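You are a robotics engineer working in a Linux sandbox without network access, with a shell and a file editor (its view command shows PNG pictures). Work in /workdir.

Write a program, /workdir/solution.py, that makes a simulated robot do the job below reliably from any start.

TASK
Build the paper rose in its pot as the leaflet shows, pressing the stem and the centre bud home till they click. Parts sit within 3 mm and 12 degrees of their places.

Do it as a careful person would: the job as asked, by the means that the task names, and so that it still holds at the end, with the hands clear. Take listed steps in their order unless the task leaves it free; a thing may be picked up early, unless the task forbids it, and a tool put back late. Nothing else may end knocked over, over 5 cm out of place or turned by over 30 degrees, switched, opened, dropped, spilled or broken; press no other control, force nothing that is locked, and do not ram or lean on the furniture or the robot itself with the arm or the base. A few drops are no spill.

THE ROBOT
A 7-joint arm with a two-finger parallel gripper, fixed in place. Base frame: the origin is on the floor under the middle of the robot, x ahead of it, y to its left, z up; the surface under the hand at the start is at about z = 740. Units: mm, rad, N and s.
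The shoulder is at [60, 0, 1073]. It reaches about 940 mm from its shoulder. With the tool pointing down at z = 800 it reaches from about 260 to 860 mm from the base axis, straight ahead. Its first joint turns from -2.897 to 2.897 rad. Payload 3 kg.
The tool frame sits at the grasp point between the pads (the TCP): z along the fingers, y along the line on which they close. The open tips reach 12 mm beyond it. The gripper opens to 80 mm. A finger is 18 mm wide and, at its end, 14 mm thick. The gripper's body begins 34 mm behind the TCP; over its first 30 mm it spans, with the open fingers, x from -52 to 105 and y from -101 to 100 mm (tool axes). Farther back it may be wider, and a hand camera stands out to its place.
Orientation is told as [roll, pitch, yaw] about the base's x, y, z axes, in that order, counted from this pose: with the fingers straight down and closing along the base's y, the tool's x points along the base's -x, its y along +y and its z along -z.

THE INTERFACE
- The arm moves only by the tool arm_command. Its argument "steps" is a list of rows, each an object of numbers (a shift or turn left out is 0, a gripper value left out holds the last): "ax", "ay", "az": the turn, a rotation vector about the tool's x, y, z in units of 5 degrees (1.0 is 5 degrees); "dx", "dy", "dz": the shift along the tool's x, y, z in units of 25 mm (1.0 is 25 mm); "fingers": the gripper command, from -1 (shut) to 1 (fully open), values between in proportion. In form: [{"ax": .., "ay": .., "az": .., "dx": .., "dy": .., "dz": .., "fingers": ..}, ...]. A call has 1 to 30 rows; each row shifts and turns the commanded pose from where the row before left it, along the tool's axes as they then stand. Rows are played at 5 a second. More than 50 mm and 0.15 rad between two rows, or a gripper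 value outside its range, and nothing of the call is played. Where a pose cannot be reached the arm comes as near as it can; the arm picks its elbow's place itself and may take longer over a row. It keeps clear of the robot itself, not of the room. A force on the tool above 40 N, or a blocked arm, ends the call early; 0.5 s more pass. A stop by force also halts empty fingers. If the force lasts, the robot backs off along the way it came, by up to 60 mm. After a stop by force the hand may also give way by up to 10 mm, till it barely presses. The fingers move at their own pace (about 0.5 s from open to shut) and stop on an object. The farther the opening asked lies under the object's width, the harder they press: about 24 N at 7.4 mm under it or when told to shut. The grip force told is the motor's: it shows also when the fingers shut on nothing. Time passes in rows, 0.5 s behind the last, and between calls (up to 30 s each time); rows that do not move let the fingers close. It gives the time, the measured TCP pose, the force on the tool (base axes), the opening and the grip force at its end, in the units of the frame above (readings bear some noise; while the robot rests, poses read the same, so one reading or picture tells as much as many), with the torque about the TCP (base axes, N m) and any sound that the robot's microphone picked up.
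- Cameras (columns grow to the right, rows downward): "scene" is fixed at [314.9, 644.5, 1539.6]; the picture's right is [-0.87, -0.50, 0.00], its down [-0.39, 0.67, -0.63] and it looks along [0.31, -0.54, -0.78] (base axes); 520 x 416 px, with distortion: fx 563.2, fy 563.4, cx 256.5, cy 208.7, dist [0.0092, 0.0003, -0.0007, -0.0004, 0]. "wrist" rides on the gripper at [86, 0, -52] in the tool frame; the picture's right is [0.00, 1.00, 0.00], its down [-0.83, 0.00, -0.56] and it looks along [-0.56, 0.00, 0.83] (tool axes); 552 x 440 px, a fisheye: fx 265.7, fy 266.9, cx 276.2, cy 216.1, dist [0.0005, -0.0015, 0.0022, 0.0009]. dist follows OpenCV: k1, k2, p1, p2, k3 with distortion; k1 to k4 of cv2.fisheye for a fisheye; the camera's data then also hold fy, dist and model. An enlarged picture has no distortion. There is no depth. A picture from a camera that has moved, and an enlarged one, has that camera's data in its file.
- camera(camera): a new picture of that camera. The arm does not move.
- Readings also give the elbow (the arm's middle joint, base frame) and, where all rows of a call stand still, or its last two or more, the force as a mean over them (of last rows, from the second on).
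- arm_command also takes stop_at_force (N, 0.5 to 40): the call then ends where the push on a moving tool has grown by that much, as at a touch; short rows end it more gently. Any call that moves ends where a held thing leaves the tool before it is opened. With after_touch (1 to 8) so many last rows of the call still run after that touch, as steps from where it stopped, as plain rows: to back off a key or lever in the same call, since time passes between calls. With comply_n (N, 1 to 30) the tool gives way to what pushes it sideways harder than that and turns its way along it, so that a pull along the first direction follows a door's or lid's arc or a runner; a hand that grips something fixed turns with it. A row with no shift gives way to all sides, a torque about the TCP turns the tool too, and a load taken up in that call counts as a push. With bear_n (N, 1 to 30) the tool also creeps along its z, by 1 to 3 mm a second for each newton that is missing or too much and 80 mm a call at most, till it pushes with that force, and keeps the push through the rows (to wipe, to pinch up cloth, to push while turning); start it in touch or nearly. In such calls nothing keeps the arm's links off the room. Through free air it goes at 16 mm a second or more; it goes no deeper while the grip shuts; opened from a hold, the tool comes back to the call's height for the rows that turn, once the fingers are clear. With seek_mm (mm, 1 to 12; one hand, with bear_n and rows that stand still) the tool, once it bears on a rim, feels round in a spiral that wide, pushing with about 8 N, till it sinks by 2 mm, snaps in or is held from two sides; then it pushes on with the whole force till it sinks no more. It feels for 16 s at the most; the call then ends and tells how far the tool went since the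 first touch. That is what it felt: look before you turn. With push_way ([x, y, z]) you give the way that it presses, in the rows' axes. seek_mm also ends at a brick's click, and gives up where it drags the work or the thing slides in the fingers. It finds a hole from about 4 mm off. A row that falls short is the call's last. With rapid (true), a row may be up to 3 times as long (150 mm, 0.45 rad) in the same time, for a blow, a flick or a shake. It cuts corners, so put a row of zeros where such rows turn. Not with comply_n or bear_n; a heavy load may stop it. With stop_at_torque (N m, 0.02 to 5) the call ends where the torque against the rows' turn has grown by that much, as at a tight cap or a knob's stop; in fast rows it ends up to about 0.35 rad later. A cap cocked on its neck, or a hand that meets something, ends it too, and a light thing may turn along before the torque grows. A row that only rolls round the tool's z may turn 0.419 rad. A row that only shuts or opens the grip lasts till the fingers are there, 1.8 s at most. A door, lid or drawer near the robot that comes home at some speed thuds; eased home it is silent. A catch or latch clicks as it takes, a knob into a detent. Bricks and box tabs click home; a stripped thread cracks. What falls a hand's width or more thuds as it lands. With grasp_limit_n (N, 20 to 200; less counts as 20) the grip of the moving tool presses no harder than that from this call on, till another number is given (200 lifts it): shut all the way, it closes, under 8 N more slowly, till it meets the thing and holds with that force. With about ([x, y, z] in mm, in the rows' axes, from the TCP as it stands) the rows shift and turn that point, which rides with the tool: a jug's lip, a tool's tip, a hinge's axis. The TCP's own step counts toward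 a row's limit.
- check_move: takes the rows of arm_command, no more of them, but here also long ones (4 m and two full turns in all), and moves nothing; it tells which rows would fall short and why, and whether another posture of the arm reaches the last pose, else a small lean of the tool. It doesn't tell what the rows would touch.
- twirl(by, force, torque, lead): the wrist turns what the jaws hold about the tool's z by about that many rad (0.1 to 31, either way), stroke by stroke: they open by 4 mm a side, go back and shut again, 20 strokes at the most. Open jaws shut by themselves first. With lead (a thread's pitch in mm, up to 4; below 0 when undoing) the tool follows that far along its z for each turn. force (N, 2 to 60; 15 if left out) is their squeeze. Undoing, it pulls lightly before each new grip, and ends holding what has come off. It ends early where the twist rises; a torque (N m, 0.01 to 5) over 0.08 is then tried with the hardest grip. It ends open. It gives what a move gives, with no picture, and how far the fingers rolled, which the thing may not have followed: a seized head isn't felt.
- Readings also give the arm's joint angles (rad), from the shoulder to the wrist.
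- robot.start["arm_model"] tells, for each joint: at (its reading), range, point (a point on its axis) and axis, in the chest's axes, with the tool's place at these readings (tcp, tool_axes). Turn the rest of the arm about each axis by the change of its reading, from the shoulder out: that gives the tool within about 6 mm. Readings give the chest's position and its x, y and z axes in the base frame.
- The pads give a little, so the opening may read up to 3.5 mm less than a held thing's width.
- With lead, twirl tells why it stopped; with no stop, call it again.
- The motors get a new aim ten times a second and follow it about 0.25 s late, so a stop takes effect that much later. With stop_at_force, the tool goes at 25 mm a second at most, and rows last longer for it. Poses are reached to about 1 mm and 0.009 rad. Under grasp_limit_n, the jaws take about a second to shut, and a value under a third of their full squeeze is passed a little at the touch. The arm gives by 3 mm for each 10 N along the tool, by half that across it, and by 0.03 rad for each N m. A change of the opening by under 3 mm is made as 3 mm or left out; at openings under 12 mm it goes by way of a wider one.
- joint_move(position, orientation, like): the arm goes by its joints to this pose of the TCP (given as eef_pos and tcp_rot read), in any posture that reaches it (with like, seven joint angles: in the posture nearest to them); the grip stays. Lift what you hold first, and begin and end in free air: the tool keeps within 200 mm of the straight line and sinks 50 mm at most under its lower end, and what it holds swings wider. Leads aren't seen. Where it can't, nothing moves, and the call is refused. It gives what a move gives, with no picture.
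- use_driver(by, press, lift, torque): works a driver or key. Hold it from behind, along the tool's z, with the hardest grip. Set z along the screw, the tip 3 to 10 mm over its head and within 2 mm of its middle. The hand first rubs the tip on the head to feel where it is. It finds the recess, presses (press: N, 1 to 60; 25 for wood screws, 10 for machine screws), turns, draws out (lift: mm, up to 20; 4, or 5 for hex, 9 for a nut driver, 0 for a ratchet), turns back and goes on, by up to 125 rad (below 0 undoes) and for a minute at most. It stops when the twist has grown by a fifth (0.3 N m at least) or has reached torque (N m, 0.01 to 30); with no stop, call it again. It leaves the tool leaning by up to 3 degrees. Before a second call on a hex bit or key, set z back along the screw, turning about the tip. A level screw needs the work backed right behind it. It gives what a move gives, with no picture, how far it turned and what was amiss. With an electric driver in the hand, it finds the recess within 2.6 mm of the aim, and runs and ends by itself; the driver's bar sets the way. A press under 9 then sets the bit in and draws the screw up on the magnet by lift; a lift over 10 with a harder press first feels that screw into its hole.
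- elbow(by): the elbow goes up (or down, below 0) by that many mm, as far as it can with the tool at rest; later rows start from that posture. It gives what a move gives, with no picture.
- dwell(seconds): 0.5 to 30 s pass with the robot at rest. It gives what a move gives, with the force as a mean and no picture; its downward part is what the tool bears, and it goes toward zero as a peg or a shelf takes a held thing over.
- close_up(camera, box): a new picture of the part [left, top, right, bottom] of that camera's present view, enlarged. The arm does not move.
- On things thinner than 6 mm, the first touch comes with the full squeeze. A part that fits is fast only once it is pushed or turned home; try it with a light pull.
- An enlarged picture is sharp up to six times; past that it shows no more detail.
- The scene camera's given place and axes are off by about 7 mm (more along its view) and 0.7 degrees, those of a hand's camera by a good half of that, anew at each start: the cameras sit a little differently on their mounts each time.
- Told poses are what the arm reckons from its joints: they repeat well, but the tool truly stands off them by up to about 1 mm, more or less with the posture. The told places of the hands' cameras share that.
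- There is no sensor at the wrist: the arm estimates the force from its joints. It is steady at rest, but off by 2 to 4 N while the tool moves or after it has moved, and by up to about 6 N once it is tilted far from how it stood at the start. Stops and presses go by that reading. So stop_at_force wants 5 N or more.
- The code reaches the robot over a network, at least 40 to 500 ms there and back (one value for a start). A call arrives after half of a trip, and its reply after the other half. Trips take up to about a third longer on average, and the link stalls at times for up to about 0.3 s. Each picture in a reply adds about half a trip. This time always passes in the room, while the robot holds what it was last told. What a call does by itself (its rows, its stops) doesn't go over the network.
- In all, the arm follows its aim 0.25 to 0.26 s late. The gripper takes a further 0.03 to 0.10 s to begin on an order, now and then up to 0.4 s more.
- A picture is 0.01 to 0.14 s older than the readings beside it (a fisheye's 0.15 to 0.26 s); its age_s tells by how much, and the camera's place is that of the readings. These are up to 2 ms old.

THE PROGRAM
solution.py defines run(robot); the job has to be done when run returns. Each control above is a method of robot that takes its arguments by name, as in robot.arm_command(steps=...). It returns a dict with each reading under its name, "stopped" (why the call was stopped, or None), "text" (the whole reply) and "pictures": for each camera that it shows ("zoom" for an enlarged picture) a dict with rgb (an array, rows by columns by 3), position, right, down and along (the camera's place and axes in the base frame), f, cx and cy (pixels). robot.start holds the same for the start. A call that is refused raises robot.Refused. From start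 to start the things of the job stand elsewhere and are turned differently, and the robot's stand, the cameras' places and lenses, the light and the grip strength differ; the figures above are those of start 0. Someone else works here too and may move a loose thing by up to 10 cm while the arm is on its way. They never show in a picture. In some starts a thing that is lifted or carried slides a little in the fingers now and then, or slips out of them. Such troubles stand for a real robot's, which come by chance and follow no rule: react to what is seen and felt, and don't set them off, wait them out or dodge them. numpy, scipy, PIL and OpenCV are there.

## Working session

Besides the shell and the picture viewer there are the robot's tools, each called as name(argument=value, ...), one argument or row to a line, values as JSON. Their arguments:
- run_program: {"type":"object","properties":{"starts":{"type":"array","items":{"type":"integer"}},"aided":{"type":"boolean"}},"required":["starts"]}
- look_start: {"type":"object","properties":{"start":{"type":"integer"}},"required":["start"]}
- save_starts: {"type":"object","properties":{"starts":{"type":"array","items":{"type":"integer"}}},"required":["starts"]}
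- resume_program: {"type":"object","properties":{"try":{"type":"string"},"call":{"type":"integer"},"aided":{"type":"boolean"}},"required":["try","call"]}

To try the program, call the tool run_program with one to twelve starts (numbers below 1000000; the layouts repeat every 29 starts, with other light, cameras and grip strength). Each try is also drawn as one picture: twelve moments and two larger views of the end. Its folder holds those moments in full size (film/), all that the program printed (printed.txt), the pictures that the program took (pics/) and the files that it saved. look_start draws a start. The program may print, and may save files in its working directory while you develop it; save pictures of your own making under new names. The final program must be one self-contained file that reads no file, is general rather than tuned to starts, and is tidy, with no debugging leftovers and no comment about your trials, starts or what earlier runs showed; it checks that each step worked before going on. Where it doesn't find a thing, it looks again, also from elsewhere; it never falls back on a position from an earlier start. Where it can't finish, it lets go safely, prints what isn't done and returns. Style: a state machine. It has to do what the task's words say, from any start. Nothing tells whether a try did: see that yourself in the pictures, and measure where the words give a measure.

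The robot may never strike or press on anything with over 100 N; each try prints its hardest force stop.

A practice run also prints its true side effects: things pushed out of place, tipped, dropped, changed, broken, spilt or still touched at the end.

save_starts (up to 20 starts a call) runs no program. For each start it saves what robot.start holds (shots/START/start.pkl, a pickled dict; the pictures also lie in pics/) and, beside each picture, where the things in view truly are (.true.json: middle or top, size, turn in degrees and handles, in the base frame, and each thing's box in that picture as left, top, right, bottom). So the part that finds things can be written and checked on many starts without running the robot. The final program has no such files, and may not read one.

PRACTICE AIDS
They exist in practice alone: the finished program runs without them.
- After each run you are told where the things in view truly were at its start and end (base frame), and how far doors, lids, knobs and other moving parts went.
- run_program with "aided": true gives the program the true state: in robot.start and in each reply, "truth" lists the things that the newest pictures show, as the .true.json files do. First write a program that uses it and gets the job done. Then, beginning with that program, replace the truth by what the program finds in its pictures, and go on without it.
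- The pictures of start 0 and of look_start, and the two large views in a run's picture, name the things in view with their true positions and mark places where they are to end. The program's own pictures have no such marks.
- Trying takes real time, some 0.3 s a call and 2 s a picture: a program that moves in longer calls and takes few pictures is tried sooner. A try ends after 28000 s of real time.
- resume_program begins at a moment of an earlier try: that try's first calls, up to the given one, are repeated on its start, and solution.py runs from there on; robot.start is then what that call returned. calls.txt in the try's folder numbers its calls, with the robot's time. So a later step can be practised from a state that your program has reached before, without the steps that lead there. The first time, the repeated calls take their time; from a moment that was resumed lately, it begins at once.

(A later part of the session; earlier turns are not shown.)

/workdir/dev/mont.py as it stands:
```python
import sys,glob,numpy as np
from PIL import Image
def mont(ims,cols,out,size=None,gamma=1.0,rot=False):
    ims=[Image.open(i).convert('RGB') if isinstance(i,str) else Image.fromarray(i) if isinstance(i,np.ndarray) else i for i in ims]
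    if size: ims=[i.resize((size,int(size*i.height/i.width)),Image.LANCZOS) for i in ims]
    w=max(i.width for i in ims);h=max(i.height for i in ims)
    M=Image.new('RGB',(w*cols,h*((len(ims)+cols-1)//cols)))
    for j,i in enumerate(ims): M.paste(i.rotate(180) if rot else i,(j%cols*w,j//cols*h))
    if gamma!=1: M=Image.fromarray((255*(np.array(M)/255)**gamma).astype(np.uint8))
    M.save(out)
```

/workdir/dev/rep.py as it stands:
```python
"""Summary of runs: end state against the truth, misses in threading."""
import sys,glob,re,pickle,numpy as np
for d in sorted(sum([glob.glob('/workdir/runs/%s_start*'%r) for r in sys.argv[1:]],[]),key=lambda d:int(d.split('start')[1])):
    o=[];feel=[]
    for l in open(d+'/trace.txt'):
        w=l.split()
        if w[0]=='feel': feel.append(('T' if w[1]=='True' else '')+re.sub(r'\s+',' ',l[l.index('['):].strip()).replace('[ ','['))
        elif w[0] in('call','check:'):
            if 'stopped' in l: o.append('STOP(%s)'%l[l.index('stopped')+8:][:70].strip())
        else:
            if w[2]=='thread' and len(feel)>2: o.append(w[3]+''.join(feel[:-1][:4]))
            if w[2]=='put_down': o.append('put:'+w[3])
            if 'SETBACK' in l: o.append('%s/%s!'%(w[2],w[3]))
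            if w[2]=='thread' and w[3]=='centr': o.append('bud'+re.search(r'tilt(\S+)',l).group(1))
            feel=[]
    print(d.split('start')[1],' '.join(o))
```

run_program(
  starts=[29,30,32,33,34,35,37,38],
  aided=true,
)

```text
start 29: the program ran to its end; ended at 1253 s after 968 calls; force stops 0; side effects: none; picture: runs/033_start29/film.png
truly, at the start (base frame, mm): leaf sprig middle [686.0, 428.0, 764.0], turned -109.0 degrees; green calyx middle [460.0, 68.0, 750.0], turned -34.0 degrees; white petal layer middle [622.0, -5.0, 760.0], turned 178.0 degrees; cream petal layer middle [605.0, 373.0, 760.0], turned 100.0 degrees; pale pink petal layer middle [564.0, 282.0, 760.0], turned -62.0 degrees; deep pink petal layer middle [597.0, -76.0, 760.0], turned -47.0 degrees; red petal layer middle [693.0, 333.0, 760.0], turned 164.0 degrees; rose stem middle [687.0, 295.0, 798.0], turned -90.0 degrees; centre bud middle [569.0, 177.0, 757.0], turned -18.0 degrees; plaster-filled flower pot middle [657.0, 190.0, 774.0], turned -90.0 degrees; rose project board middle [617.0, 190.0, 754.0], turned -90.0 degrees
truly, at the end (base frame, mm): leaf sprig middle [657.0, 190.0, 814.0], turned -91.0 degrees; green calyx middle [659.0, 189.0, 839.0], turned -18.0 degrees; white petal layer middle [657.0, 190.0, 860.0], turned -91.0 degrees; cream petal layer middle [657.0, 190.0, 863.0], turned -91.0 degrees; pale pink petal layer middle [657.0, 190.0, 866.0], turned -20.0 degrees; deep pink petal layer middle [657.0, 190.0, 869.0], turned -18.0 degrees; red petal layer middle [657.0, 190.0, 872.0], turned 74.0 degrees; rose stem middle [657.0, 190.0, 824.0], turned -106.0 degrees; centre bud middle [570.0, 179.0, 757.0], turned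 67.0 degrees; plaster-filled flower pot middle [657.0, 190.0, 774.0], turned -90.0 degrees; rose project board middle [617.0, 190.0, 754.0], turned -90.0 degrees; rose leaflet middle [876.0, 156.0, 873.0], turned -90.0 degrees
red: no grip is in reach; red: it is not where it was expected; red: it is not where it was expected; red: no grip is in reach; red: it is not where it was expected; red: no grip is in reach; red: no viewpoint is in reach; red: no grip is in reach; red: no viewpoint is in reach; red: no grip is in reach; red: no viewpoint is in reach; red: no grip is in reach; red: no viewpoint is in reach; red: no grip is in reach; red: no viewpoint is in reach; Not done: red, centre bud

start 30: the program ran to its end; ended at 1093 s after 960 calls; force stops 0; side effects: none; picture: runs/033_start30/film.png
truly, at the start (base frame, mm): leaf sprig middle [422.0, 695.0, 764.0], turned -98.0 degrees; green calyx middle [301.0, 607.0, 759.0], turned -150.0 degrees; white petal layer middle [716.0, 387.0, 760.0], turned -120.0 degrees; cream petal layer middle [349.0, 438.0, 751.0], turned -119.0 degrees; pale pink petal layer middle [629.0, 365.0, 760.0], turned -153.0 degrees; deep pink petal layer middle [611.0, 229.0, 760.0], turned 172.0 degrees; red petal layer middle [451.0, 241.0, 751.0], turned -75.0 degrees; rose stem middle [525.0, 588.0, 798.0], turned -45.0 degrees; centre bud middle [521.0, 394.0, 764.0], turned -45.0 degrees; plaster-filled flower pot middle [578.0, 493.0, 774.0], turned -45.0 degrees; rose project board middle [549.0, 465.0, 754.0], turned -45.0 degrees
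truly, at the end (base frame, mm): leaf sprig middle [578.0, 493.0, 814.0], turned 134.0 degrees; green calyx middle [577.0, 491.0, 839.0], turned -118.0 degrees; white petal layer middle [578.0, 493.0, 860.0], turned -118.0 degrees; cream petal layer middle [578.0, 493.0, 863.0], turned 28.0 degrees; pale pink petal layer middle [578.0, 493.0, 866.0], turned 169.0 degrees; deep pink petal layer middle [578.0, 493.0, 869.0], turned 171.0 degrees; red petal layer middle [578.0, 493.0, 872.0], turned -46.0 degrees; centre bud middle [578.0, 493.0, 880.0], turned -37.0 degrees; plaster-filled flower pot middle [578.0, 493.0, 774.0], turned -45.0 degrees; rose project board middle [549.0, 465.0, 754.0], turned -45.0 degrees; rose leaflet middle [744.0, 655.0, 873.0], turned -49.0 degrees
red: it does not go on; red: it has shifted in the hand; red: it has shifted in the hand; The rose is built.

start 32: the program ran to its end; ended at 913 s after 706 calls; force stops 0; side effects: none; picture: runs/033_start32/film.png
truly, at the start (base frame, mm): leaf sprig middle [615.0, 385.0, 764.0], turned -130.0 degrees; green calyx middle [505.0, 334.0, 759.0], turned -102.0 degrees; white petal layer middle [607.0, -139.0, 760.0], turned 81.0 degrees; cream petal layer middle [631.0, 247.0, 760.0], turned 103.0 degrees; pale pink petal layer middle [716.0, -38.0, 760.0], turned -56.0 degrees; deep pink petal layer middle [455.0, -34.0, 751.0], turned 60.0 degrees; red petal layer middle [527.0, -185.0, 760.0], turned 54.0 degrees; rose stem middle [687.0, 195.0, 798.0], turned -90.0 degrees; centre bud middle [566.0, 97.0, 757.0], turned 33.0 degrees
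truly, at the end (base frame, mm): leaf sprig middle [657.0, 90.0, 814.0], turned -90.0 degrees; green calyx middle [780.0, 157.0, 754.0], turned 80.0 degrees; white petal layer middle [607.0, -139.0, 760.0], turned 81.0 degrees; cream petal layer middle [631.0, 247.0, 760.0], turned 103.0 degrees; pale pink petal layer middle [716.0, -38.0, 760.0], turned -56.0 degrees; deep pink petal layer middle [455.0, -34.0, 751.0], turned 60.0 degrees; red petal layer middle [527.0, -185.0, 760.0], turned 53.0 degrees; rose stem middle [657.0, 90.0, 824.0], turned -163.0 degrees; centre bud middle [567.0, 95.0, 757.0], turned -52.0 degrees; rose leaflet middle [888.0, 119.0, 873.0], turned -89.0 degrees; plaster-filled flower pot middle [657.0, 90.0, 774.0], turned -90.0 degrees; rose project board middle [617.0, 90.0, 754.0], turned -90.0 degrees
leaf sprig: it has moved; calyx: it has shifted in the hand; calyx: a move ended early: stopped in row 4: the; calyx: no grip is in reach; calyx: no grip is in reach; calyx: no grip is in reach; calyx: no grip is in reach; calyx: no grip is in reach; calyx: no grip is in reach; calyx: no grip is in reach; calyx: no grip is in reach; calyx: no grip is in reach; calyx: no grip is in reach; calyx: no grip is in reach; calyx: no grip is in reach; calyx: no grip is in reach; Not done: calyx, white, cream, pale pink, deep p

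start 33: the program ran to its end; ended at 715 s after 651 calls; force stops 0; side effects: none; picture: runs/033_start33/film.png
truly, at the start (base frame, mm): leaf sprig middle [668.0, 312.0, 764.0], turned 89.0 degrees; green calyx middle [494.0, 162.0, 759.0], turned 63.0 degrees; white petal layer middle [730.0, -236.0, 760.0], turned -13.0 degrees; cream petal layer middle [500.0, 275.0, 760.0], turned 112.0 degrees; pale pink petal layer middle [495.0, 47.0, 760.0], turned -166.0 degrees; deep pink petal layer middle [370.0, -90.0, 751.0], turned -171.0 degrees; red petal layer middle [554.0, -241.0, 760.0], turned -52.0 degrees; rose stem middle [687.0, 145.0, 798.0], turned -90.0 degrees; centre bud middle [578.0, 69.0, 757.0], turned 112.0 degrees; plaster-filled flower pot middle [657.0, 40.0, 774.0], turned -90.0 degrees; rose project board middle [617.0, 40.0, 754.0], turned -90.0 degrees
truly, at the end (base frame, mm): leaf sprig middle [657.0, 40.0, 814.0], turned -90.0 degrees; white petal layer middle [657.0, 40.0, 860.0], turned 55.0 degrees; cream petal layer middle [657.0, 40.0, 863.0], turned -14.0 degrees; pale pink petal layer middle [657.0, 40.0, 866.0], turned 54.0 degrees; deep pink petal layer middle [657.0, 40.0, 869.0], turned -163.0 degrees; red petal layer middle [657.0, 40.0, 872.0], turned 52.0 degrees; centre bud middle [657.0, 40.0, 880.0], turned -153.0 degrees; plaster-filled flower pot middle [657.0, 40.0, 774.0], turned -90.0 degrees; rose project board middle [617.0, 40.0, 754.0], turned -90.0 degrees; rose leaflet middle [890.0, 100.0, 873.0], turned -85.0 degrees
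The rose is built.

start 34: the program ran to its end; ended at 727 s after 673 calls; force stops 0; side effects: none; picture: runs/033_start34/film.png
truly, at the start (base frame, mm): leaf sprig middle [699.0, 419.0, 764.0], turned 89.0 degrees; green calyx middle [619.0, 466.0, 759.0], turned 75.0 degrees; white petal layer middle [527.0, 118.0, 756.0], turned -123.0 degrees; cream petal layer middle [538.0, 294.0, 760.0], turned 12.0 degrees; pale pink petal layer middle [766.0, -23.0, 760.0], turned -96.0 degrees; deep pink petal layer middle [741.0, -97.0, 760.0], turned 162.0 degrees; red petal layer middle [649.0, 268.0, 760.0], turned 171.0 degrees; rose stem middle [737.0, 295.0, 798.0], turned -90.0 degrees; centre bud middle [600.0, 225.0, 757.0], turned 147.0 degrees; rose project board middle [667.0, 190.0, 754.0], turned -90.0 degrees; plaster-filled flower pot middle [707.0, 190.0, 774.0], turned -90.0 degrees
truly, at the end (base frame, mm): leaf sprig middle [707.0, 191.0, 814.0], turned 90.0 degrees; green calyx middle [708.0, 192.0, 839.0], turned 52.0 degrees; white petal layer middle [707.0, 190.0, 860.0], turned -91.0 degrees; cream petal layer middle [707.0, 191.0, 863.0], turned 53.0 degrees; pale pink petal layer middle [707.0, 190.0, 866.0], turned -90.0 degrees; deep pink petal layer middle [707.0, 190.0, 869.0], turned -90.0 degrees; red petal layer middle [707.0, 190.0, 872.0], turned -163.0 degrees; centre bud middle [707.0, 190.0, 880.0], turned -152.0 degrees; plaster-filled flower pot middle [707.0, 190.0, 774.0], turned -90.0 degrees; rose project board middle [667.0, 190.0, 754.0], turned -90.0 degrees; rose leaflet middle [931.0, 232.0, 873.0], turned -86.0 degrees
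calyx: it has moved; The rose is built.

start 35: the program ran to its end; ended at 920 s after 687 calls; force stops 0; side effects: none; picture: runs/033_start35/film.png
truly, at the start (base frame, mm): leaf sprig middle [667.0, 378.0, 764.0], turned 28.0 degrees; green calyx middle [563.0, 220.0, 759.0], turned -35.0 degrees; white petal layer middle [580.0, -200.0, 760.0], turned 100.0 degrees; cream petal layer middle [570.0, 349.0, 760.0], turned -135.0 degrees; pale pink petal layer middle [688.0, 207.0, 760.0], turned -63.0 degrees; deep pink petal layer middle [663.0, -52.0, 760.0], turned 49.0 degrees; red petal layer middle [555.0, -94.0, 760.0], turned -134.0 degrees; rose stem middle [737.0, 195.0, 798.0], turned -90.0 degrees; centre bud middle [597.0, 158.0, 757.0], turned -118.0 degrees
truly, at the end (base frame, mm): leaf sprig middle [707.0, 90.0, 814.0], turned -90.0 degrees; green calyx middle [708.0, 92.0, 839.0], turned 54.0 degrees; white petal layer middle [707.0, 91.0, 860.0], turned 54.0 degrees; cream petal layer middle [707.0, 90.0, 863.0], turned -91.0 degrees; pale pink petal layer middle [707.0, 90.0, 866.0], turned -17.0 degrees; deep pink petal layer middle [707.0, 90.0, 869.0], turned -17.0 degrees; red petal layer middle [707.0, 90.0, 872.0], turned -90.0 degrees; centre bud middle [707.0, 90.0, 880.0], turned -134.0 degrees; plaster-filled flower pot middle [707.0, 90.0, 774.0], turned -90.0 degrees; rose project board middle [667.0, 90.0, 754.0], turned -90.0 degrees; rose leaflet middle [939.0, 140.0, 873.0], turned -96.0 degrees
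cream: it has moved; deep pink: it has shifted in the hand; The rose is built.

start 37: the program ran to its end; ended at 872 s after 674 calls; force stops 0; side effects: none; picture: runs/033_start37/film.png
truly, at the start (base frame, mm): leaf sprig middle [425.0, 760.0, 764.0], turned -39.0 degrees; green calyx middle [399.0, 327.0, 750.0], turned 125.0 degrees; white petal layer middle [702.0, 381.0, 760.0], turned 65.0 degrees; cream petal layer middle [332.0, 682.0, 760.0], turned 138.0 degrees; pale pink petal layer middle [569.0, 433.0, 760.0], turned -178.0 degrees; deep pink petal layer middle [525.0, 343.0, 760.0], turned -62.0 degrees; red petal layer middle [430.0, 384.0, 752.0], turned 164.0 degrees; rose stem middle [454.0, 659.0, 798.0], turned -45.0 degrees; centre bud middle [481.0, 464.0, 757.0], turned 51.0 degrees; plaster-filled flower pot middle [507.0, 564.0, 774.0], turned -45.0 degrees; rose project board middle [479.0, 535.0, 754.0], turned -45.0 degrees
truly, at the end (base frame, mm): leaf sprig middle [507.0, 564.0, 814.0], turned -49.0 degrees; green calyx middle [505.0, 564.0, 839.0], turned 171.0 degrees; white petal layer middle [507.0, 563.0, 860.0], turned -46.0 degrees; cream petal layer middle [507.0, 564.0, 863.0], turned 28.0 degrees; pale pink petal layer middle [507.0, 564.0, 866.0], turned 99.0 degrees; deep pink petal layer middle [507.0, 564.0, 869.0], turned -116.0 degrees; red petal layer middle [507.0, 564.0, 872.0], turned 97.0 degrees; centre bud middle [507.0, 564.0, 880.0], turned -39.0 degrees; plaster-filled flower pot middle [507.0, 564.0, 774.0], turned -45.0 degrees; rose project board middle [479.0, 535.0, 754.0], turned -45.0 degrees; rose leaflet middle [726.0, 692.0, 873.0], turned -41.0 degrees
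white: it has moved; The rose is built.

start 38: the program ran to its end; ended at 717 s after 674 calls; force stops 0; side effects: none; picture: runs/033_start38/film.png
truly, at the start (base frame, mm): leaf sprig middle [749.0, 388.0, 764.0], turned -175.0 degrees; green calyx middle [493.0, 262.0, 750.0], turned -112.0 degrees; white petal layer middle [758.0, -63.0, 760.0], turned -28.0 degrees; cream petal layer middle [550.0, 402.0, 760.0], turned 101.0 degrees; pale pink petal layer middle [683.0, -122.0, 760.0], turned 0.0 degrees; deep pink petal layer middle [591.0, 82.0, 760.0], turned -47.0 degrees; red petal layer middle [657.0, 276.0, 760.0], turned 37.0 degrees; rose stem middle [737.0, 245.0, 798.0], turned -90.0 degrees; centre bud middle [627.0, 140.0, 757.0], turned 77.0 degrees
truly, at the end (base frame, mm): leaf sprig middle [707.0, 140.0, 814.0], turned 86.0 degrees; green calyx middle [707.0, 138.0, 839.0], turned -90.0 degrees; white petal layer middle [707.0, 140.0, 860.0], turned 55.0 degrees; cream petal layer middle [707.0, 140.0, 863.0], turned -16.0 degrees; pale pink petal layer middle [707.0, 140.0, 866.0], turned 55.0 degrees; deep pink petal layer middle [707.0, 140.0, 869.0], turned -89.0 degrees; red petal layer middle [707.0, 140.0, 872.0], turned 126.0 degrees; centre bud middle [707.0, 140.0, 880.0], turned 180.0 degrees; plaster-filled flower pot middle [707.0, 140.0, 774.0], turned -90.0 degrees; rose project board middle [667.0, 140.0, 754.0], turned -90.0 degrees; rose leaflet middle [955.0, 104.0, 873.0], turned -91.0 degrees
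white: it has moved; The rose is built.
```

```bash
cd /workdir; python dev/rep.py 033; grep -n "red" runs/033_start29/trace.txt | cut -c1-260 | head -40; tail -5 runs/033_start29/trace.txt | cut -c1-200
```

```text
29 stem[-0.3 -0.4 6.2][0.2 -0.7 -8. ] leaf[0.1 -0.1 5.3][0.6 -0. -8.4] calyx[-0.2 -0.2 6.5][-0.3 -0.5 -7.5] white[0. -0.2 6.6][-0.1 -0. -8. ] cream[-0. 0. 5.2][-0.2 0.1 -5.5] pale[-0.3 -0.1 5.6][0.3 0.1 -7.9] deep[-0.6 -0.3 6.4]T[-0.8 -0.2 -0.8][2. -0. 5.5][0.9 0.2 -4.7] red[0. -0.3 5.7][0.4 -0.2 -4.3] reach/red! locate/red! locate/red! reach/red! locate/red! reach/red! locate/red! reach/red! locate/red! reach/red! locate/red! reach/red! locate/red! reach/red! locate/red!
30 stem[-0.1 0.6 6.1][0.2 0.3 -7.8] leaf[-0. 0.6 5.9]T[-0.3 0.5 -1.8][0.9 0.1 6. ][0.6 -0.1 -8.7] calyx[0.1 0.3 6. ][0. -0.2 -7.7] white[1. 0.8 6.1][-0.2 0.3 -8.1] cream[-0. 0.1 6.1][0.3 -0.2 -7.9] pale[-0.3 -0.1 5.7][0.2 0.1 -6.4] deep[-0.3 -0.6 5.6][0.1 0.1 -4.8] red[0.1 -0.4 6. ]T[-0.5 -0.4 2.5][1.5 0.8 6. ]T[0.4 -0.3 3.1] thread/red! red[-0.2 0.4 6.1]T[-0.5 0.7 2.5][1.2 -0.7 6.3]T[1.1 0.8 2.6] thread/red! red[-0.5 -0.2 6.2]T[-0.7 -0.5 1.9][1.1 0.2 5.9]T[1.1 -0.4 3.1] thread/red! put:red red[-0.4 -0.2 6.3][-0.8 -0.3 -6.9] centr[0.3 0.3 5.5][0.1 -0.1 -4.3] bud-3
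32 stem[0.1 -0.1 5.8][-0.3 -0.4 -7.7] reach/leaf! leaf[0.2 0.2 6.1]T[-0.1 -0.7 -0.9][1.2 0.3 5.8][1. 0.1 -7.4] thread/calyx! STOP(in row 4: the held thing left the tool; the commanded pose is now the) aim/calyx! reach/calyx! reach/calyx! reach/calyx! reach/calyx! reach/calyx! reach/calyx! reach/calyx! reach/calyx! reach/calyx! reach/calyx! reach/calyx! reach/calyx! reach/calyx!
33 stem[-0.8 0.2 6.2][-0.4 -0.2 -7.4] leaf[-0.7 -0.2 5.9][-0.2 0.3 -8.1] calyx[-0.1 0.2 5.8][-0.1 0.1 -8.2] white[-0.1 0.1 5.7][-0.1 0.1 -8. ] cream[-0.7 0.8 5.8][-0.1 -0.6 -8.5] pale[-0.4 -0.4 5.7][-0.2 -0.2 -6.3] deep[-0.2 0.1 5.9][0.3 0.1 -7.8] red[-0.4 -0.6 6. ][-0.3 -0.1 -4.6] put:centr centr[-0.2 0.3 5.8][-0.8 -0. -3.5] bud-64 STOP(in row 23: the force on the tool changed by as much as was asked; the)
34 stem[-0.4 0.7 5.5][-0.5 -0.1 -8. ] leaf[-0.5 0.4 5.1][0.4 0. -7.9] reach/calyx! calyx[-0.3 -0.3 5.6][0.3 -0.4 -7.6] white[-0.4 0.4 6.3][-0.5 0.1 -8.1] cream[0.1 0.1 6. ]T[-1.6 -0.7 1.5][2.2 0.4 6. ][1.3 -0.5 -8.3] pale[1.4 0.1 5.9][0.4 0.2 -6.7] deep[-0.5 0.1 6. ]T[-0.9 -0.1 -1. ][1.7 0.9 6.5][0.7 -0.3 -4.7] red[-0.3 0.1 5.6][0.2 -0.3 -5.6] centr[-1.1 -0.2 6.1][-0.8 -0.2 -3.2] bud-86 STOP(in row 24: the force on the tool changed by as much as was asked; the)
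35 stem[-0.2 -0.2 6.1][0.4 -0.5 -7.5] leaf[0.1 0.4 6. ][0.1 -0.1 -8.2] calyx[-0.4 -0. 6.4][0. 0.1 -7.8] white[-0. -0.2 6.4][0.1 0.3 -8.3] reach/cream! cream[0.1 0.6 6.4][0.8 0.1 -4.7] pale[0. -0.1 5.9][-0.2 -0.4 -7.2] thread/deep! deep[0. -0.5 6.1][-0.5 0.1 -8.2] red[-0.3 0.1 5.7][0.5 0.2 -3.9] put:centr centr[-0.2 -0.3 5.7][-0.5 0.3 -3.9] bud-64 STOP(in row 24: the force on the tool changed by as much as was asked; the)
37 stem[0.5 0.1 6.3][-0. -0.1 -8.3] leaf[-0.3 -0.1 5.6][-0.3 -0.1 -7.6] calyx[-0.1 0. 6.2][0.3 -0.2 -8. ] reach/white! white[-0.1 -0.1 5.8][0.4 0.2 -7.7] cream[-0.2 -0. 5.6][0.1 -0.2 -8.5] pale[0.1 -0.2 6.1][0.2 0.1 -7.9] deep[-0.3 0.2 5.9][0.3 0.1 -5.1] red[0.1 -0.4 5.9][0.2 -0.2 -6. ] put:centr centr[0.3 -0.4 5.9][-0.1 -0.5 -3.5] bud+2
38 stem[-0.1 -0. 6.1][-0.1 -0.3 -7.3] leaf[0. 0.4 5.4]T[0.1 -0.2 -0.4][1.4 0.1 4.9][1.9 0.4 -9. ] calyx[-0.5 0.1 5.8][-0.1 -0.1 -8.2] reach/white! white[-0.2 0.2 5.4][0.2 -0.3 -8.5] cream[0.3 -0.1 5.5][0.4 -0.1 -7.9] pale[-0.2 -0.4 5.4][-0.2 0.3 -7.9] deep[-0.2 -0.1 5.2][-0. 0. -4.5] red[0.1 -0. 6.1][0.2 0.5 -4.6] put:centr centr[-0.1 0.2 6.1][0.4 -0.3 -4.5] bud-65 STOP(in row 24: the force on the tool changed by as much as was asked; the)
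88:487 t628 locate red p cpu2.4 w43.7/0 tilt-0 [red q0.84 -0.7,-0.1,-0.5 1,9,-15] 
89:497 t637 reach red p cpu1.7 w35.7/0 tilt+20 [red q0.90 0.2,-0.5,0.2 0,-0,1] 
90:502 t647 grasp red p cpu0.5 w24.6/20 tilt+20 [red q0.88 1.1,0.7,0.5 0,-0,-0] 
91:509 t648 inspect red p cpu0.4 w24.6/20 tilt+20 [red q0.89 0.6,0.6,0.9 0,-0,-1] 
92:511 t662 aim red p cpu1.1 w24.6/20 tilt+21 [tip q0.92 -0.0,-0.0,-0.1 -0,0,0] 
96:522 t683 thread red p cpu1.1 w24.6/20 tilt+21 [red q0.86 -0.1,0.1,0.0 -0,-0,-0] [red q0.86 0.0,0.0,-0.0 0,0,1] 
97:539 t686 release red p cpu0.1 w35.6/0 tilt+20  
98:541 t692 verify red p cpu0.9 w35.6/0 tilt+0 [red q0.75 0.2,0.0,-0.1 -0,0,14] 
99:549 t692 reach red p cpu1.5 w35.6/0 tilt+0  SETBACK no grip is in reach
100:549 t696 recover red p cpu0.1 w35.6/0 tilt+0  
101:550 t709 survey red p cpu1.0 w35.6/0 tilt+15  
102:563 t720 locate red p cpu3.6 w35.6/0 tilt-0 [red q0.37 1.1,-0.5,-3.8 -9,15,0] SETBACK it is not where it was expected
103:572 t725 recover red p cpu0.1 w35.6/0 tilt-0  
104:573 t739 survey red p cpu0.9 w35.6/0 tilt+15  
105:585 t756 locate red p cpu0.5 w35.6/0 tilt+30  SETBACK it is not where it was expected
106:597 t758 recover red p cpu0.1 w35.6/0 tilt+30  
107:598 t778 find_board red p cpu1.1 w35.6/0 tilt+15  
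108:613 t809 calibrate red p cpu13.5 w35.6/0 tilt+0 [pot q0.65 0.8,1.8,0.0 -0,-0,0] 
109:638 t835 survey red p cpu0.8 w35.6/0 tilt+15  
110:650 t835 locate red p cpu0.0 w35.6/0 tilt+15  
111:650 t844 verify red p cpu1.8 w35.6/0 tilt+0 [red q0.60 -0.1,-0.1,-0.4 -0,0,-5] [red q0.66 -0.1,-0.1,-0.3 0,0,17] [red q0.76 -0.1,-0.0,-0.5 -0,0,13] 
112:658 t844 reach red p cpu1.4 w35.6/0 tilt+0  SETBACK no grip is in reach
113:658 t849 recover red p cpu0.1 w35.6/0 tilt+0  
114:659 t863 survey red p cpu0.9 w35.6/0 tilt+15  
115:672 t874 locate red p cpu3.6 w35.6/0 tilt-0 [red q0.36 0.7,0.4,-4.1 -6,15,-2] SETBACK it is not where it was expected
116:681 t879 recover red p cpu0.1 w35.6/0 tilt-0  
117:682 t891 survey red p cpu0.9 w35.6/0 tilt+15  
118:694 t891 locate red p cpu0.0 w35.6/0 tilt+15  
119:694 t900 verify red p cpu1.5 w35.6/0 tilt+0 [red q0.57 -0.1,-0.0,-0.7 0,1,-3] [red q0.71 -0.0,-0.1,-0.5 -0,0,17] 
120:702 t900 reach red p cpu1.4 w35.6/0 tilt+0  SETBACK no grip is in reach
121:702 t904 recover red p cpu0.1 w35.6/0 tilt+0  
122:703 t917 find_board red p cpu1.1 w35.6/0 tilt+15  
123:716 t947 calibrate red p cpu12.6 w35.6/0 tilt+0 [pot q0.66 0.6,1.9,-0.0 -0,0,-0] 
124:741 t972 survey red p cpu0.9 w35.6/0 tilt+15  
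125:753 t972 locate red p cpu0.1 w35.6/0 tilt+15  SETBACK no viewpoint is in reach
126:753 t974 recover red p cpu0.1 w35.6/0 tilt+15  
127:754 t986 survey red p cpu0.9 w35.6/0 tilt+15  
128:766 t986 locate red p cpu0.0 w35.6/0 tilt+15  
129:766 t995 verify red p cpu1.5 w35.6/0 tilt+0 [red q0.58 0.1,0.2,-0.3 0,1,-0] [red q0.69 0.1,0.2,-0.1 0,0,16] 
130:774 t995 reach red p cpu1.3 w35.6/0 tilt+0  SETBACK no grip is in reach
953 t1248 survey red p cpu1.1 w35.6/0 tilt+15  
965 t1248 locate red p cpu0.1 w35.6/0 tilt+15  SETBACK no viewpoint is in reach
965 t1251 recover red p cpu0.1 w35.6/0 tilt+15  
965 t1251 give_up red p cpu0.1 w35.6/0 tilt+15  
966 t1253 finish red p cpu0.0 w79.9/0 tilt+15  
```

```bash
cd /workdir; sed -n '/calyx/,$p' runs/033_start32/trace.txt | cut -c1-330 | head -40
```

```text
221 t297 locate calyx cpu1.7 w20.9/0 tilt+0 [cal q0.96 0.3,0.3,-0.2 19,-7,6] 
229 t310 reach calyx cpu1.1 w49.0/0 tilt+0 [cal q0.97 -0.2,-0.6,-0.1 0,0,-0] 
237 t326 grasp calyx cpu0.2 w38.8/18 tilt+0 [cal q0.91 -1.9,0.3,0.9 1,-1,-1] 
249 t327 inspect calyx cpu0.1 w38.8/18 tilt+0 [cal q0.91 -0.9,0.3,0.3 1,-1,-1] 
251 t340 aim calyx cpu0.8 w37.2/14 tilt+1 [tip q0.93 0.2,-0.0,0.1 0,-0,-0] 
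260 t344 thread calyx cpu7.3 w37.2/14 tilt+1 [cal q0.69 0.7,1.8,-0.3 1,1,1] [cal q0.69 0.7,1.8,-0.3 1,1,1] [cal q0.68 1.0,1.8,-0.4 0,1,-3] [cal q0.91 0.6,1.8,0.0 1,1,0] [cal q0.59 1.9,1.4,1.0 -1,-2,-3] [cal q0.65 1.1,1.7,0.4 -1,9,-3] [cal q0.91 -0.0,1.8,1.0 1,10,0] [cal q0.67 1.7,1.7,-2.4 1,-0,-2] [cal q0.66 1.1,1.8,-1.3 0,-8,-3
264 t352 recover calyx cpu0.1 w37.2/14 tilt+1  
265 t354 inspect calyx cpu0.1 w37.2/14 tilt+1 [cal q0.90 0.1,0.0,-0.0 0,-0,-0] 
      call 269 {} z946.1 ['stopped in row 4: the held thing left the tool; the commanded pose is now the measured one']
267 t356 aim calyx cpu0.6 w34.2/0 tilt+1  SETBACK a move ended early: stopped in row 4: the held thing left the tool; the commanded pose is now the measured one
269 t359 recover calyx cpu0.1 w34.2/0 tilt+1  
271 t372 survey calyx cpu1.1 w34.2/0 tilt+15  
283 t382 locate calyx cpu1.9 w34.2/0 tilt-15 [cal q0.93 1.0,1.1,1.8 -10,17,-7] 
292 t382 reach calyx cpu0.7 w34.2/0 tilt-15  SETBACK no grip is in reach
292 t386 recover calyx cpu0.1 w34.2/0 tilt-15  
293 t399 find_board calyx cpu1.0 w34.2/0 tilt+15  
306 t427 calibrate calyx cpu6.0 w34.2/0 tilt-0 [pot q0.68 1.3,0.2,0.0 -0,-0,-0] 
329 t445 survey calyx cpu0.9 w34.2/0 tilt+15  
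341 t455 locate calyx cpu1.8 w34.2/0 tilt-15 [cal q0.94 -0.4,0.1,1.3 -1,-1,1] 
350 t455 reach calyx cpu0.8 w34.2/0 tilt-15  SETBACK no grip is in reach
350 t459 recover calyx cpu0.1 w34.2/0 tilt-15  
351 t473 survey calyx cpu0.9 w34.2/0 tilt+15  
363 t483 locate calyx cpu1.7 w34.2/0 tilt-15 [cal q0.94 -0.5,0.1,1.1 -0,-1,2] 
372 t483 reach calyx cpu0.5 w34.2/0 tilt-15  SETBACK no grip is in reach
372 t486 recover calyx cpu0.0 w34.2/0 tilt-15  
373 t499 survey calyx cpu0.9 w34.2/0 tilt+15  
385 t509 locate calyx cpu1.5 w34.2/0 tilt-15 [cal q0.94 1.0,1.2,1.9 -10,17,-7] 
394 t509 reach calyx cpu0.5 w34.2/0 tilt-15  SETBACK no grip is in reach
394 t512 recover calyx cpu0.0 w34.2/0 tilt-15  
395 t528 find_board calyx cpu1.0 w34.2/0 tilt+15  
408 t556 calibrate calyx cpu7.0 w34.2/0 tilt+0 [pot q0.68 1.4,0.2,-0.0 -0,-0,-0] 
432 t575 survey calyx cpu0.9 w34.2/0 tilt+15  
444 t585 locate calyx cpu1.7 w34.2/0 tilt-15 [cal q0.94 -0.5,0.1,1.3 -1,-1,2] 
453 t585 reach calyx cpu0.8 w34.2/0 tilt-15  SETBACK no grip is in reach
453 t589 recover calyx cpu0.1 w34.2/0 tilt-15  
454 t602 survey calyx cpu1.0 w34.2/0 tilt+15  
466 t613 locate calyx cpu1.8 w34.2/0 tilt-15 [cal q0.93 -0.5,-0.0,1.0 -1,-1,2] 
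475 t613 reach calyx cpu0.7 w34.2/0 tilt-15  SETBACK no grip is in reach
475 t617 recover calyx cpu0.1 w34.2/0 tilt-15  
476 t630 survey calyx cpu0.8 w34.2/0 tilt+15  
```

View /workdir/runs/033_start29/film.png

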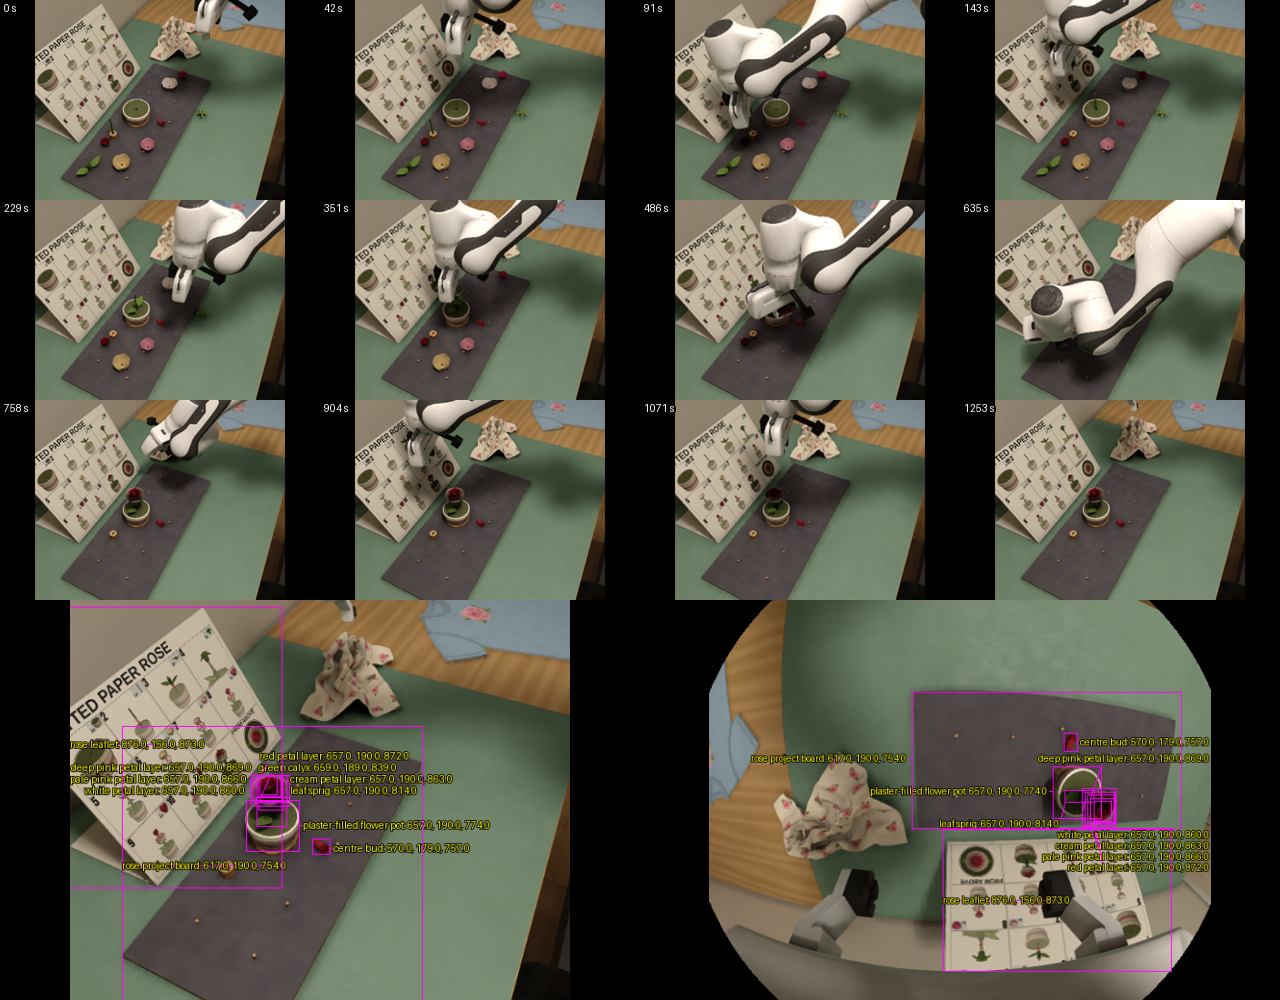

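View /workdir/runs/033_start32/film.png

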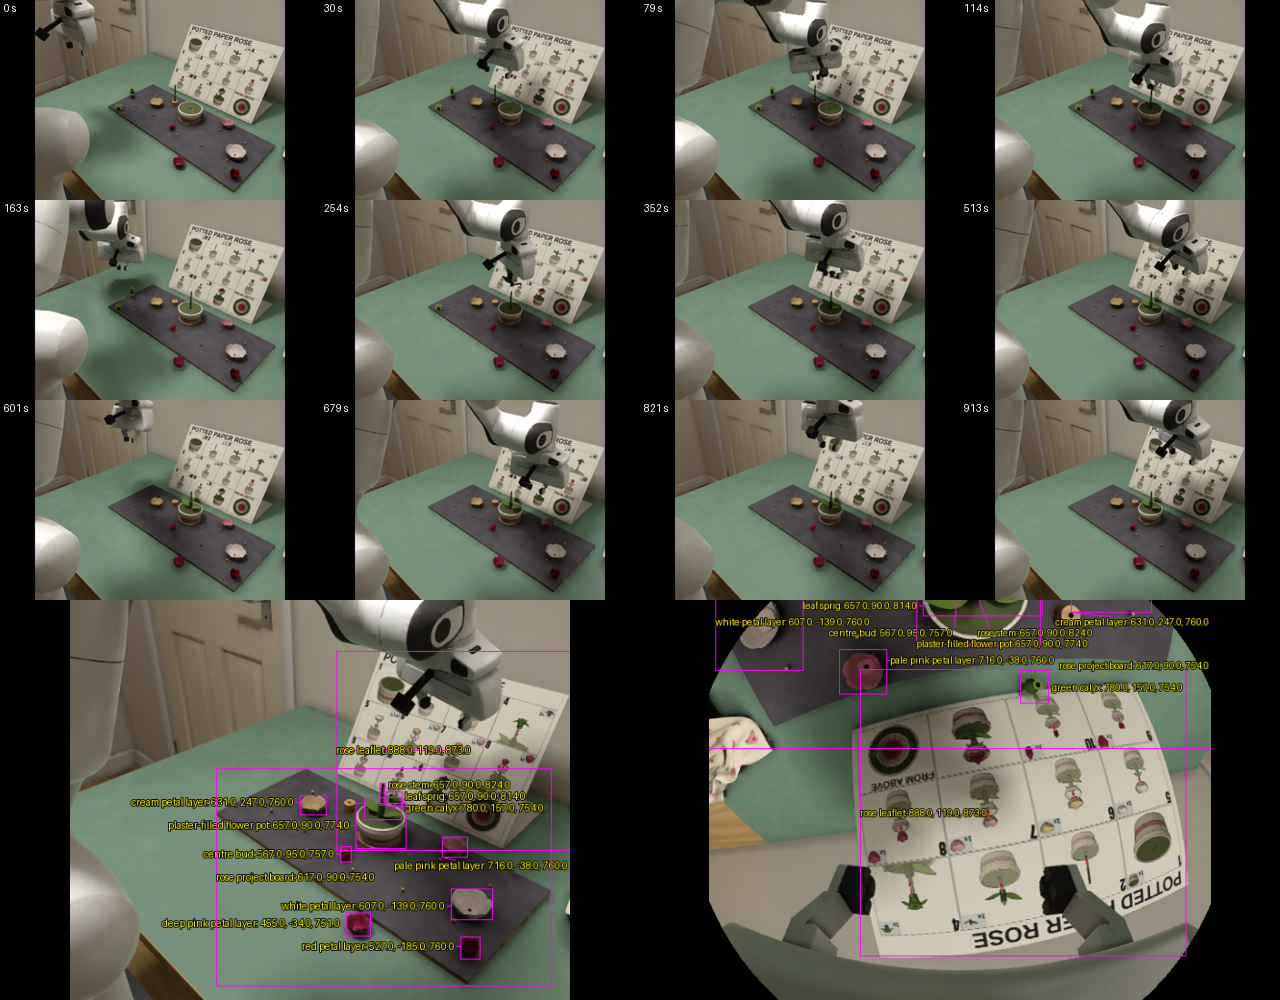

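```bash
cd /workdir; cat dev/lib.py dev/tt.py dev/tp.py dev/ed.py; python dev/tt.py 033_start29 red 497 549; sed -n '/ red /,$p' runs/033_start30/trace.txt | cut -c1-250 | head -70
```

```text
import sys,pickle,json,time,glob,os
for _f in sorted(glob.glob('/workdir/src/m[1-6]*.py')): exec(compile(open(_f).read(),_f,'exec'))
from mont import mont
np.set_printoptions(suppress=True,linewidth=200)
def mkview(d):
    v=View.__new__(View); v.__dict__.update(d)
    if 'fingers' in d: v.blockers=d['fingers']
    return v
def logs(pat=('018','019')):
    out={}
    for p in pat:
        for f in glob.glob(f'/workdir/runs/{p}_start*/log.pkl'): out[int(f.split('start')[1].split('/')[0])]=pickle.load(open(f,'rb'))
    return dict(sorted(out.items()))
TN={'stem':'rose stem','calyx':'green calyx'}
def tname(p): return TN.get(p.name,p.name)
class Plot:
    def __init__(s,x0,x1,y0,y1,n=700):
        s.r=(x0,x1,y0,y1); s.n=n; s.im=np.full((n,n,3),255,np.uint8)
        for v in np.arange(-4,4,.25):
            a=s.px(v,v); c=(150,150,150) if v%1==0 else (225,225,225)
            cv2.line(s.im,(a[0],0),(a[0],n),c); cv2.line(s.im,(0,a[1]),(n,a[1]),c); cv2.putText(s.im,'%g'%v,(a[0],n-4),0,.35,(0,0,0)); cv2.putText(s.im,'%g'%v,(0,a[1]),0,.35,(0,0,0))
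    def px(s,x,y): x0,x1,y0,y1=s.r; return int((x-x0)/(x1-x0)*s.n),int((y1-y)/(y1-y0)*s.n)
    def dots(s,q,c,r=3):
        for x,y in np.reshape(q,(-1,2)): cv2.circle(s.im,s.px(x,y),r,c,-1)
COL=dict(zip([p.name for p in PARTS],[(0,0,0),(0,120,0),(0,255,0),(150,150,150),(230,190,0),(255,150,180),(220,0,200),(110,0,0),(255,0,0)]))

def drawn(shape,frame,view,gamma=.7):
    o=Outline(shape,frame,view,7); im=(255*(view.rgb/255)**gamma).astype(np.uint8)
    for a,b in zip(o.pixels,o.weights): cv2.circle(im,tuple(np.round(a*8).astype(int)),10,(0,255,255) if b>.5 else (255,255,0),-1,cv2.LINE_AA,3)
    return im
def label(im,t):
    cv2.putText(im,t,(6,26),0,.9,(255,255,255),2); return im
from lib import *
L=pickle.load(open('/workdir/runs/%s/log.pkl'%sys.argv[1],'rb')); name=sys.argv[2]
for e in L:
    if e['call']>=int(sys.argv[3]) and e['call']<=int(sys.argv[4]):
        t=next((v for k,v in e['truth'].items() if name in k),None)
        s=''
        if e['hold'] is not None: s='held base '+str((e['tool']@e['hold'])[:3,3].round(1))
        print(e['call'],e['state'],e['part'][:5],t and (t['centre'],t.get('yaw'),t.get('tilt')),'tcp',e['tool'][:3,3].round(1),s,e['res'][:40])
from lib import *
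L=pickle.load(open('/workdir/runs/%s/log.pkl'%sys.argv[1],'rb')); name=sys.argv[2]
P=next(p for p in PARTS if name in p.name); prev=None
for e in L:
    if e['part']==P.name and e['state'] in ('locate','grasp','put_down','release','verify'):
        t=next((v for k,v in e['truth'].items() if name in k),None); f=e['site']['loose'].get(P.name)
        if e['state']=='grasp' and e['hold'] is not None: print('   grip: tool tilt %.0f, rel %.0f'%(np.degrees(tool_tilt(e['tool'])),np.degrees(tool_tilt(inv(e['hold'])))),inv(e['hold'])[:3,3].round(1),end=''); continue
        print('' if e['state']=='put_down' else '\n',e['call'],e['state'],t['centre'],t.get('tilt'),'est',f is not None and np.degrees(tilt_of(f)).round(),e['res'][:20],end='')
import glob
def sub(p,a,b):
    p=glob.glob('/workdir/src/'+p+'*')[0]; s=open(p).read(); assert s.count(a)==1,(p,a,s.count(a)); open(p,'w').write(s.replace(a,b))
def swap(p,start,end,new):
    p=glob.glob('/workdir/src/'+p+'*')[0]; s=open(p).read(); assert s.count(start)==1,(p,start,s.count(start)); a=s.index(start); b=s.index(end,a+1); open(p,'w').write(s[:a]+new+s[b:])
497 reach red p ([693.0, 333.0, 760.0], 164.0, 0) tcp [682.1 347.3 815.5]  
502 grasp red p ([692.0, 332.0, 805.0], 164.0, 0) tcp [690.  335.9 822.3] held base [691.5 333.8 794.4] 
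509 inspect red p ([692.0, 333.0, 806.0], 164.0, 0) tcp [690.2 336.2 822.8] held base [691.7 333.2 794.2] 
511 aim red p ([733.0, 164.0, 898.0], 52.0, 1) tcp [735.8 165.9 916. ] held base [732.1 165.7 887.5] 
522 thread red p ([657.0, 190.0, 878.0], 52.0, 1) tcp [659.5 191.8 895.8] held base [655.9 191.7 867.2] 
539 release red p ([657.0, 190.0, 872.0], 74.0, 0) tcp [659.7 191.6 926. ]  
541 verify red p ([657.0, 190.0, 872.0], 74.0, 0) tcp [750.5 169.8 946. ]  
549 reach red p ([657.0, 190.0, 872.0], 74.0, 0) tcp [750.5 169.8 946. ]  SETBACK no grip is in reach
549 recover red p ([657.0, 190.0, 872.0], 74.0, 0) tcp [750.6 169.8 975.5]  
501 t584 locate red p cpu4.5 w43.9/0 tilt-0 [red q0.60 -0.1,0.2,-0.5 2,1,-0] 
510 t601 reach red p cpu1.7 w35.0/0 tilt+8 [red q0.66 -1.9,-1.0,0.1 -0,0,2] 
518 t615 grasp red p cpu0.4 w24.4/16 tilt+8 [red q0.69 -2.1,-0.3,-0.8 -1,-1,1] 
530 t616 inspect red p cpu0.4 w24.4/16 tilt+8 [red q0.71 -1.7,-0.3,-1.1 -1,-0,1] 
532 t629 aim red p cpu0.9 w24.4/16 tilt-30 [tip q0.93 0.1,-0.1,0.1 -0,0,0] 
      feel False [ 0.1 -0.4  6. ]
      feel True [-0.5 -0.4  2.5]
      feel False [1.5 0.8 6. ]
      feel True [ 0.4 -0.3  3.1]
      feel False [-1.1  0.1  5.7]
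      feel True [-1.3  0.3  2.3]
      feel False [0.3 1.  5.8]
      feel True [-0.6  1.3  2.5]
      feel False [ 0.2 -1.3  5.6]
      feel True [ 0.1 -1.2  3.1]
      feel False [ 2.9 -0.8  5.5]
      feel True [1.9 0.1 3.4]
      feel False [-2.1  0.2  5.8]
      feel True [-3.1  0.5  1.4]
      feel False [2.4 1.4 5.5]
      feel True [1.1 1.2 3. ]
      feel False [-1.3 -1.2  6.2]
      feel True [-1.5 -1.   2.3]
      feel False [ 1.9 -1.7  6.3]
      feel True [ 1.1 -1.   3. ]
      feel False [-1.   1.1  5.6]
      feel True [-1.2  2.4  2. ]
541 t772 thread red p cpu6.1 w24.4/16 tilt-33 [red q0.68 0.2,0.2,-0.3 1,1,-1] [red q0.68 0.2,0.2,-0.3 1,-0,-1] [red q0.71 0.3,-0.1,-0.3 0,0,1] [red q0.70 0.4,0.1,-0.6 1,0,1] [red q0.73 0.4,-0.1,-0.4 0,-0,1] [red q0.70 0.1,0.1,-0.0 -1,-0,-2] [red q0.7
678 t774 recover red p cpu0.1 w24.4/16 tilt-33  
680 t776 inspect red p cpu0.3 w24.4/17 tilt-33 [red q0.64 -0.5,-0.0,0.5 0,1,0] 
682 t782 aim red p cpu0.8 w24.4/16 tilt-34 [tip q0.88 0.1,-0.2,-0.1 -0,-0,-0] 
      feel False [-0.2  0.4  6.1]
      feel True [-0.5  0.7  2.5]
      feel False [ 1.2 -0.7  6.3]
      feel True [1.1 0.8 2.6]
      feel False [-0.6 -0.3  5.4]
      feel True [-1.1  1.1  2.2]
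      feel False [0.2 0.8 5.7]
      feel True [-0.3  1.   2.7]
      feel False [-0.3 -1.4  5.2]
      feel True [-0.2 -1.   2.6]
690 t845 thread red p cpu3.6 w24.4/16 tilt-33 [red q0.68 -0.1,-0.1,0.0 1,0,2] [red q0.66 0.1,-0.0,-0.1 1,1,1] [red q0.67 0.5,-0.3,-0.6 1,-0,5] [red q0.71 0.7,-0.4,-0.7 0,-1,3] [red q0.77 0.4,-0.2,-0.5 -0,-1,2] [red q0.72 0.3,-0.2,0.1 0,-3,2] SETBACK 
751 t847 recover red p cpu0.1 w24.4/16 tilt-33  
752 t848 inspect red p cpu0.4 w24.4/16 tilt-33 [red q0.72 0.1,0.0,-0.2 0,0,1] 
754 t860 aim red p cpu1.1 w24.4/16 tilt-31 [tip q0.87 0.5,-0.5,0.0 0,0,0] 
      feel False [-0.5 -0.2  6.2]
      feel True [-0.7 -0.5  1.9]
      feel False [1.1 0.2 5.9]
      feel True [ 1.1 -0.4  3.1]
      feel False [-1.2  0.2  5.3]
      feel True [-1.5  0.3  1.3]
      feel False [0.3 0.8 6. ]
      feel True [-1.1  0.4  1.9]
      feel False [0.3 0.1 6. ]
      feel True [-0.9 -1.4  2.1]
763 t932 thread red p cpu4.6 w24.4/16 tilt-28 [red q0.75 0.2,-0.0,-0.2 -0,0,0] [red q0.76 -0.1,-0.0,0.1 0,-0,-0] [red q0.76 0.3,0.0,-0.1 0,0,1] [red q0.77 -0.1,-0.0,0.2 -0,-1,-0] [red q0.77 0.1,0.0,-0.0 0,-1,0] [red q0.78 0.3,-0.1,-0.3 0,-1,2] SETBAC
832 t934 recover red p cpu0.1 w24.4/16 tilt-28  
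833 t952 put_down red p cpu1.0 w51.3/0 tilt-25  
842 t960 locate red p cpu2.6 w51.3/0 tilt-0 [red q0.79 -0.3,0.1,-0.1 3,3,-2] 
850 t972 reach red p cpu1.8 w35.0/0 tilt+29 [red q0.88 0.2,0.6,0.1 0,0,-0] 
857 t982 grasp red p cpu0.6 w24.6/18 tilt+29 [red q0.79 0.6,-0.6,0.7 0,2,-1] 
864 t983 inspect red p cpu0.5 w24.6/18 tilt+29 [red q0.79 0.5,-0.5,0.7 0,2,-1] 
866 t993 aim red p cpu1.1 w24.6/18 tilt-32 [tip q0.88 -0.0,0.1,0.1 -0,0,-0] 
      feel False [-0.4 -0.2  6.3]
      feel False [-0.8 -0.3 -6.9]
      feel False [-0.7 -0.7 -6.9]
874 t1008 thread red p cpu1.3 w24.6/18 tilt-32 [red q0.81 -0.3,-0.0,0.3 0,0,1] [red q0.83 0.8,-0.0,-0.6 -0,0,-0] 
886 t1010 release red p cpu0.1 w35.4/0 tilt-32  
888 t1017 verify red p cpu1.4 w35.4/0 tilt-0 [red q0.85 -0.2,-0.3,-0.2 -0,-1,-1] 
896 t1026 locate centr cpu1.6 w35.4/0 tilt+0 [cen q0.89 -0.0,-0.2,-2.2 0,2,1] 
```

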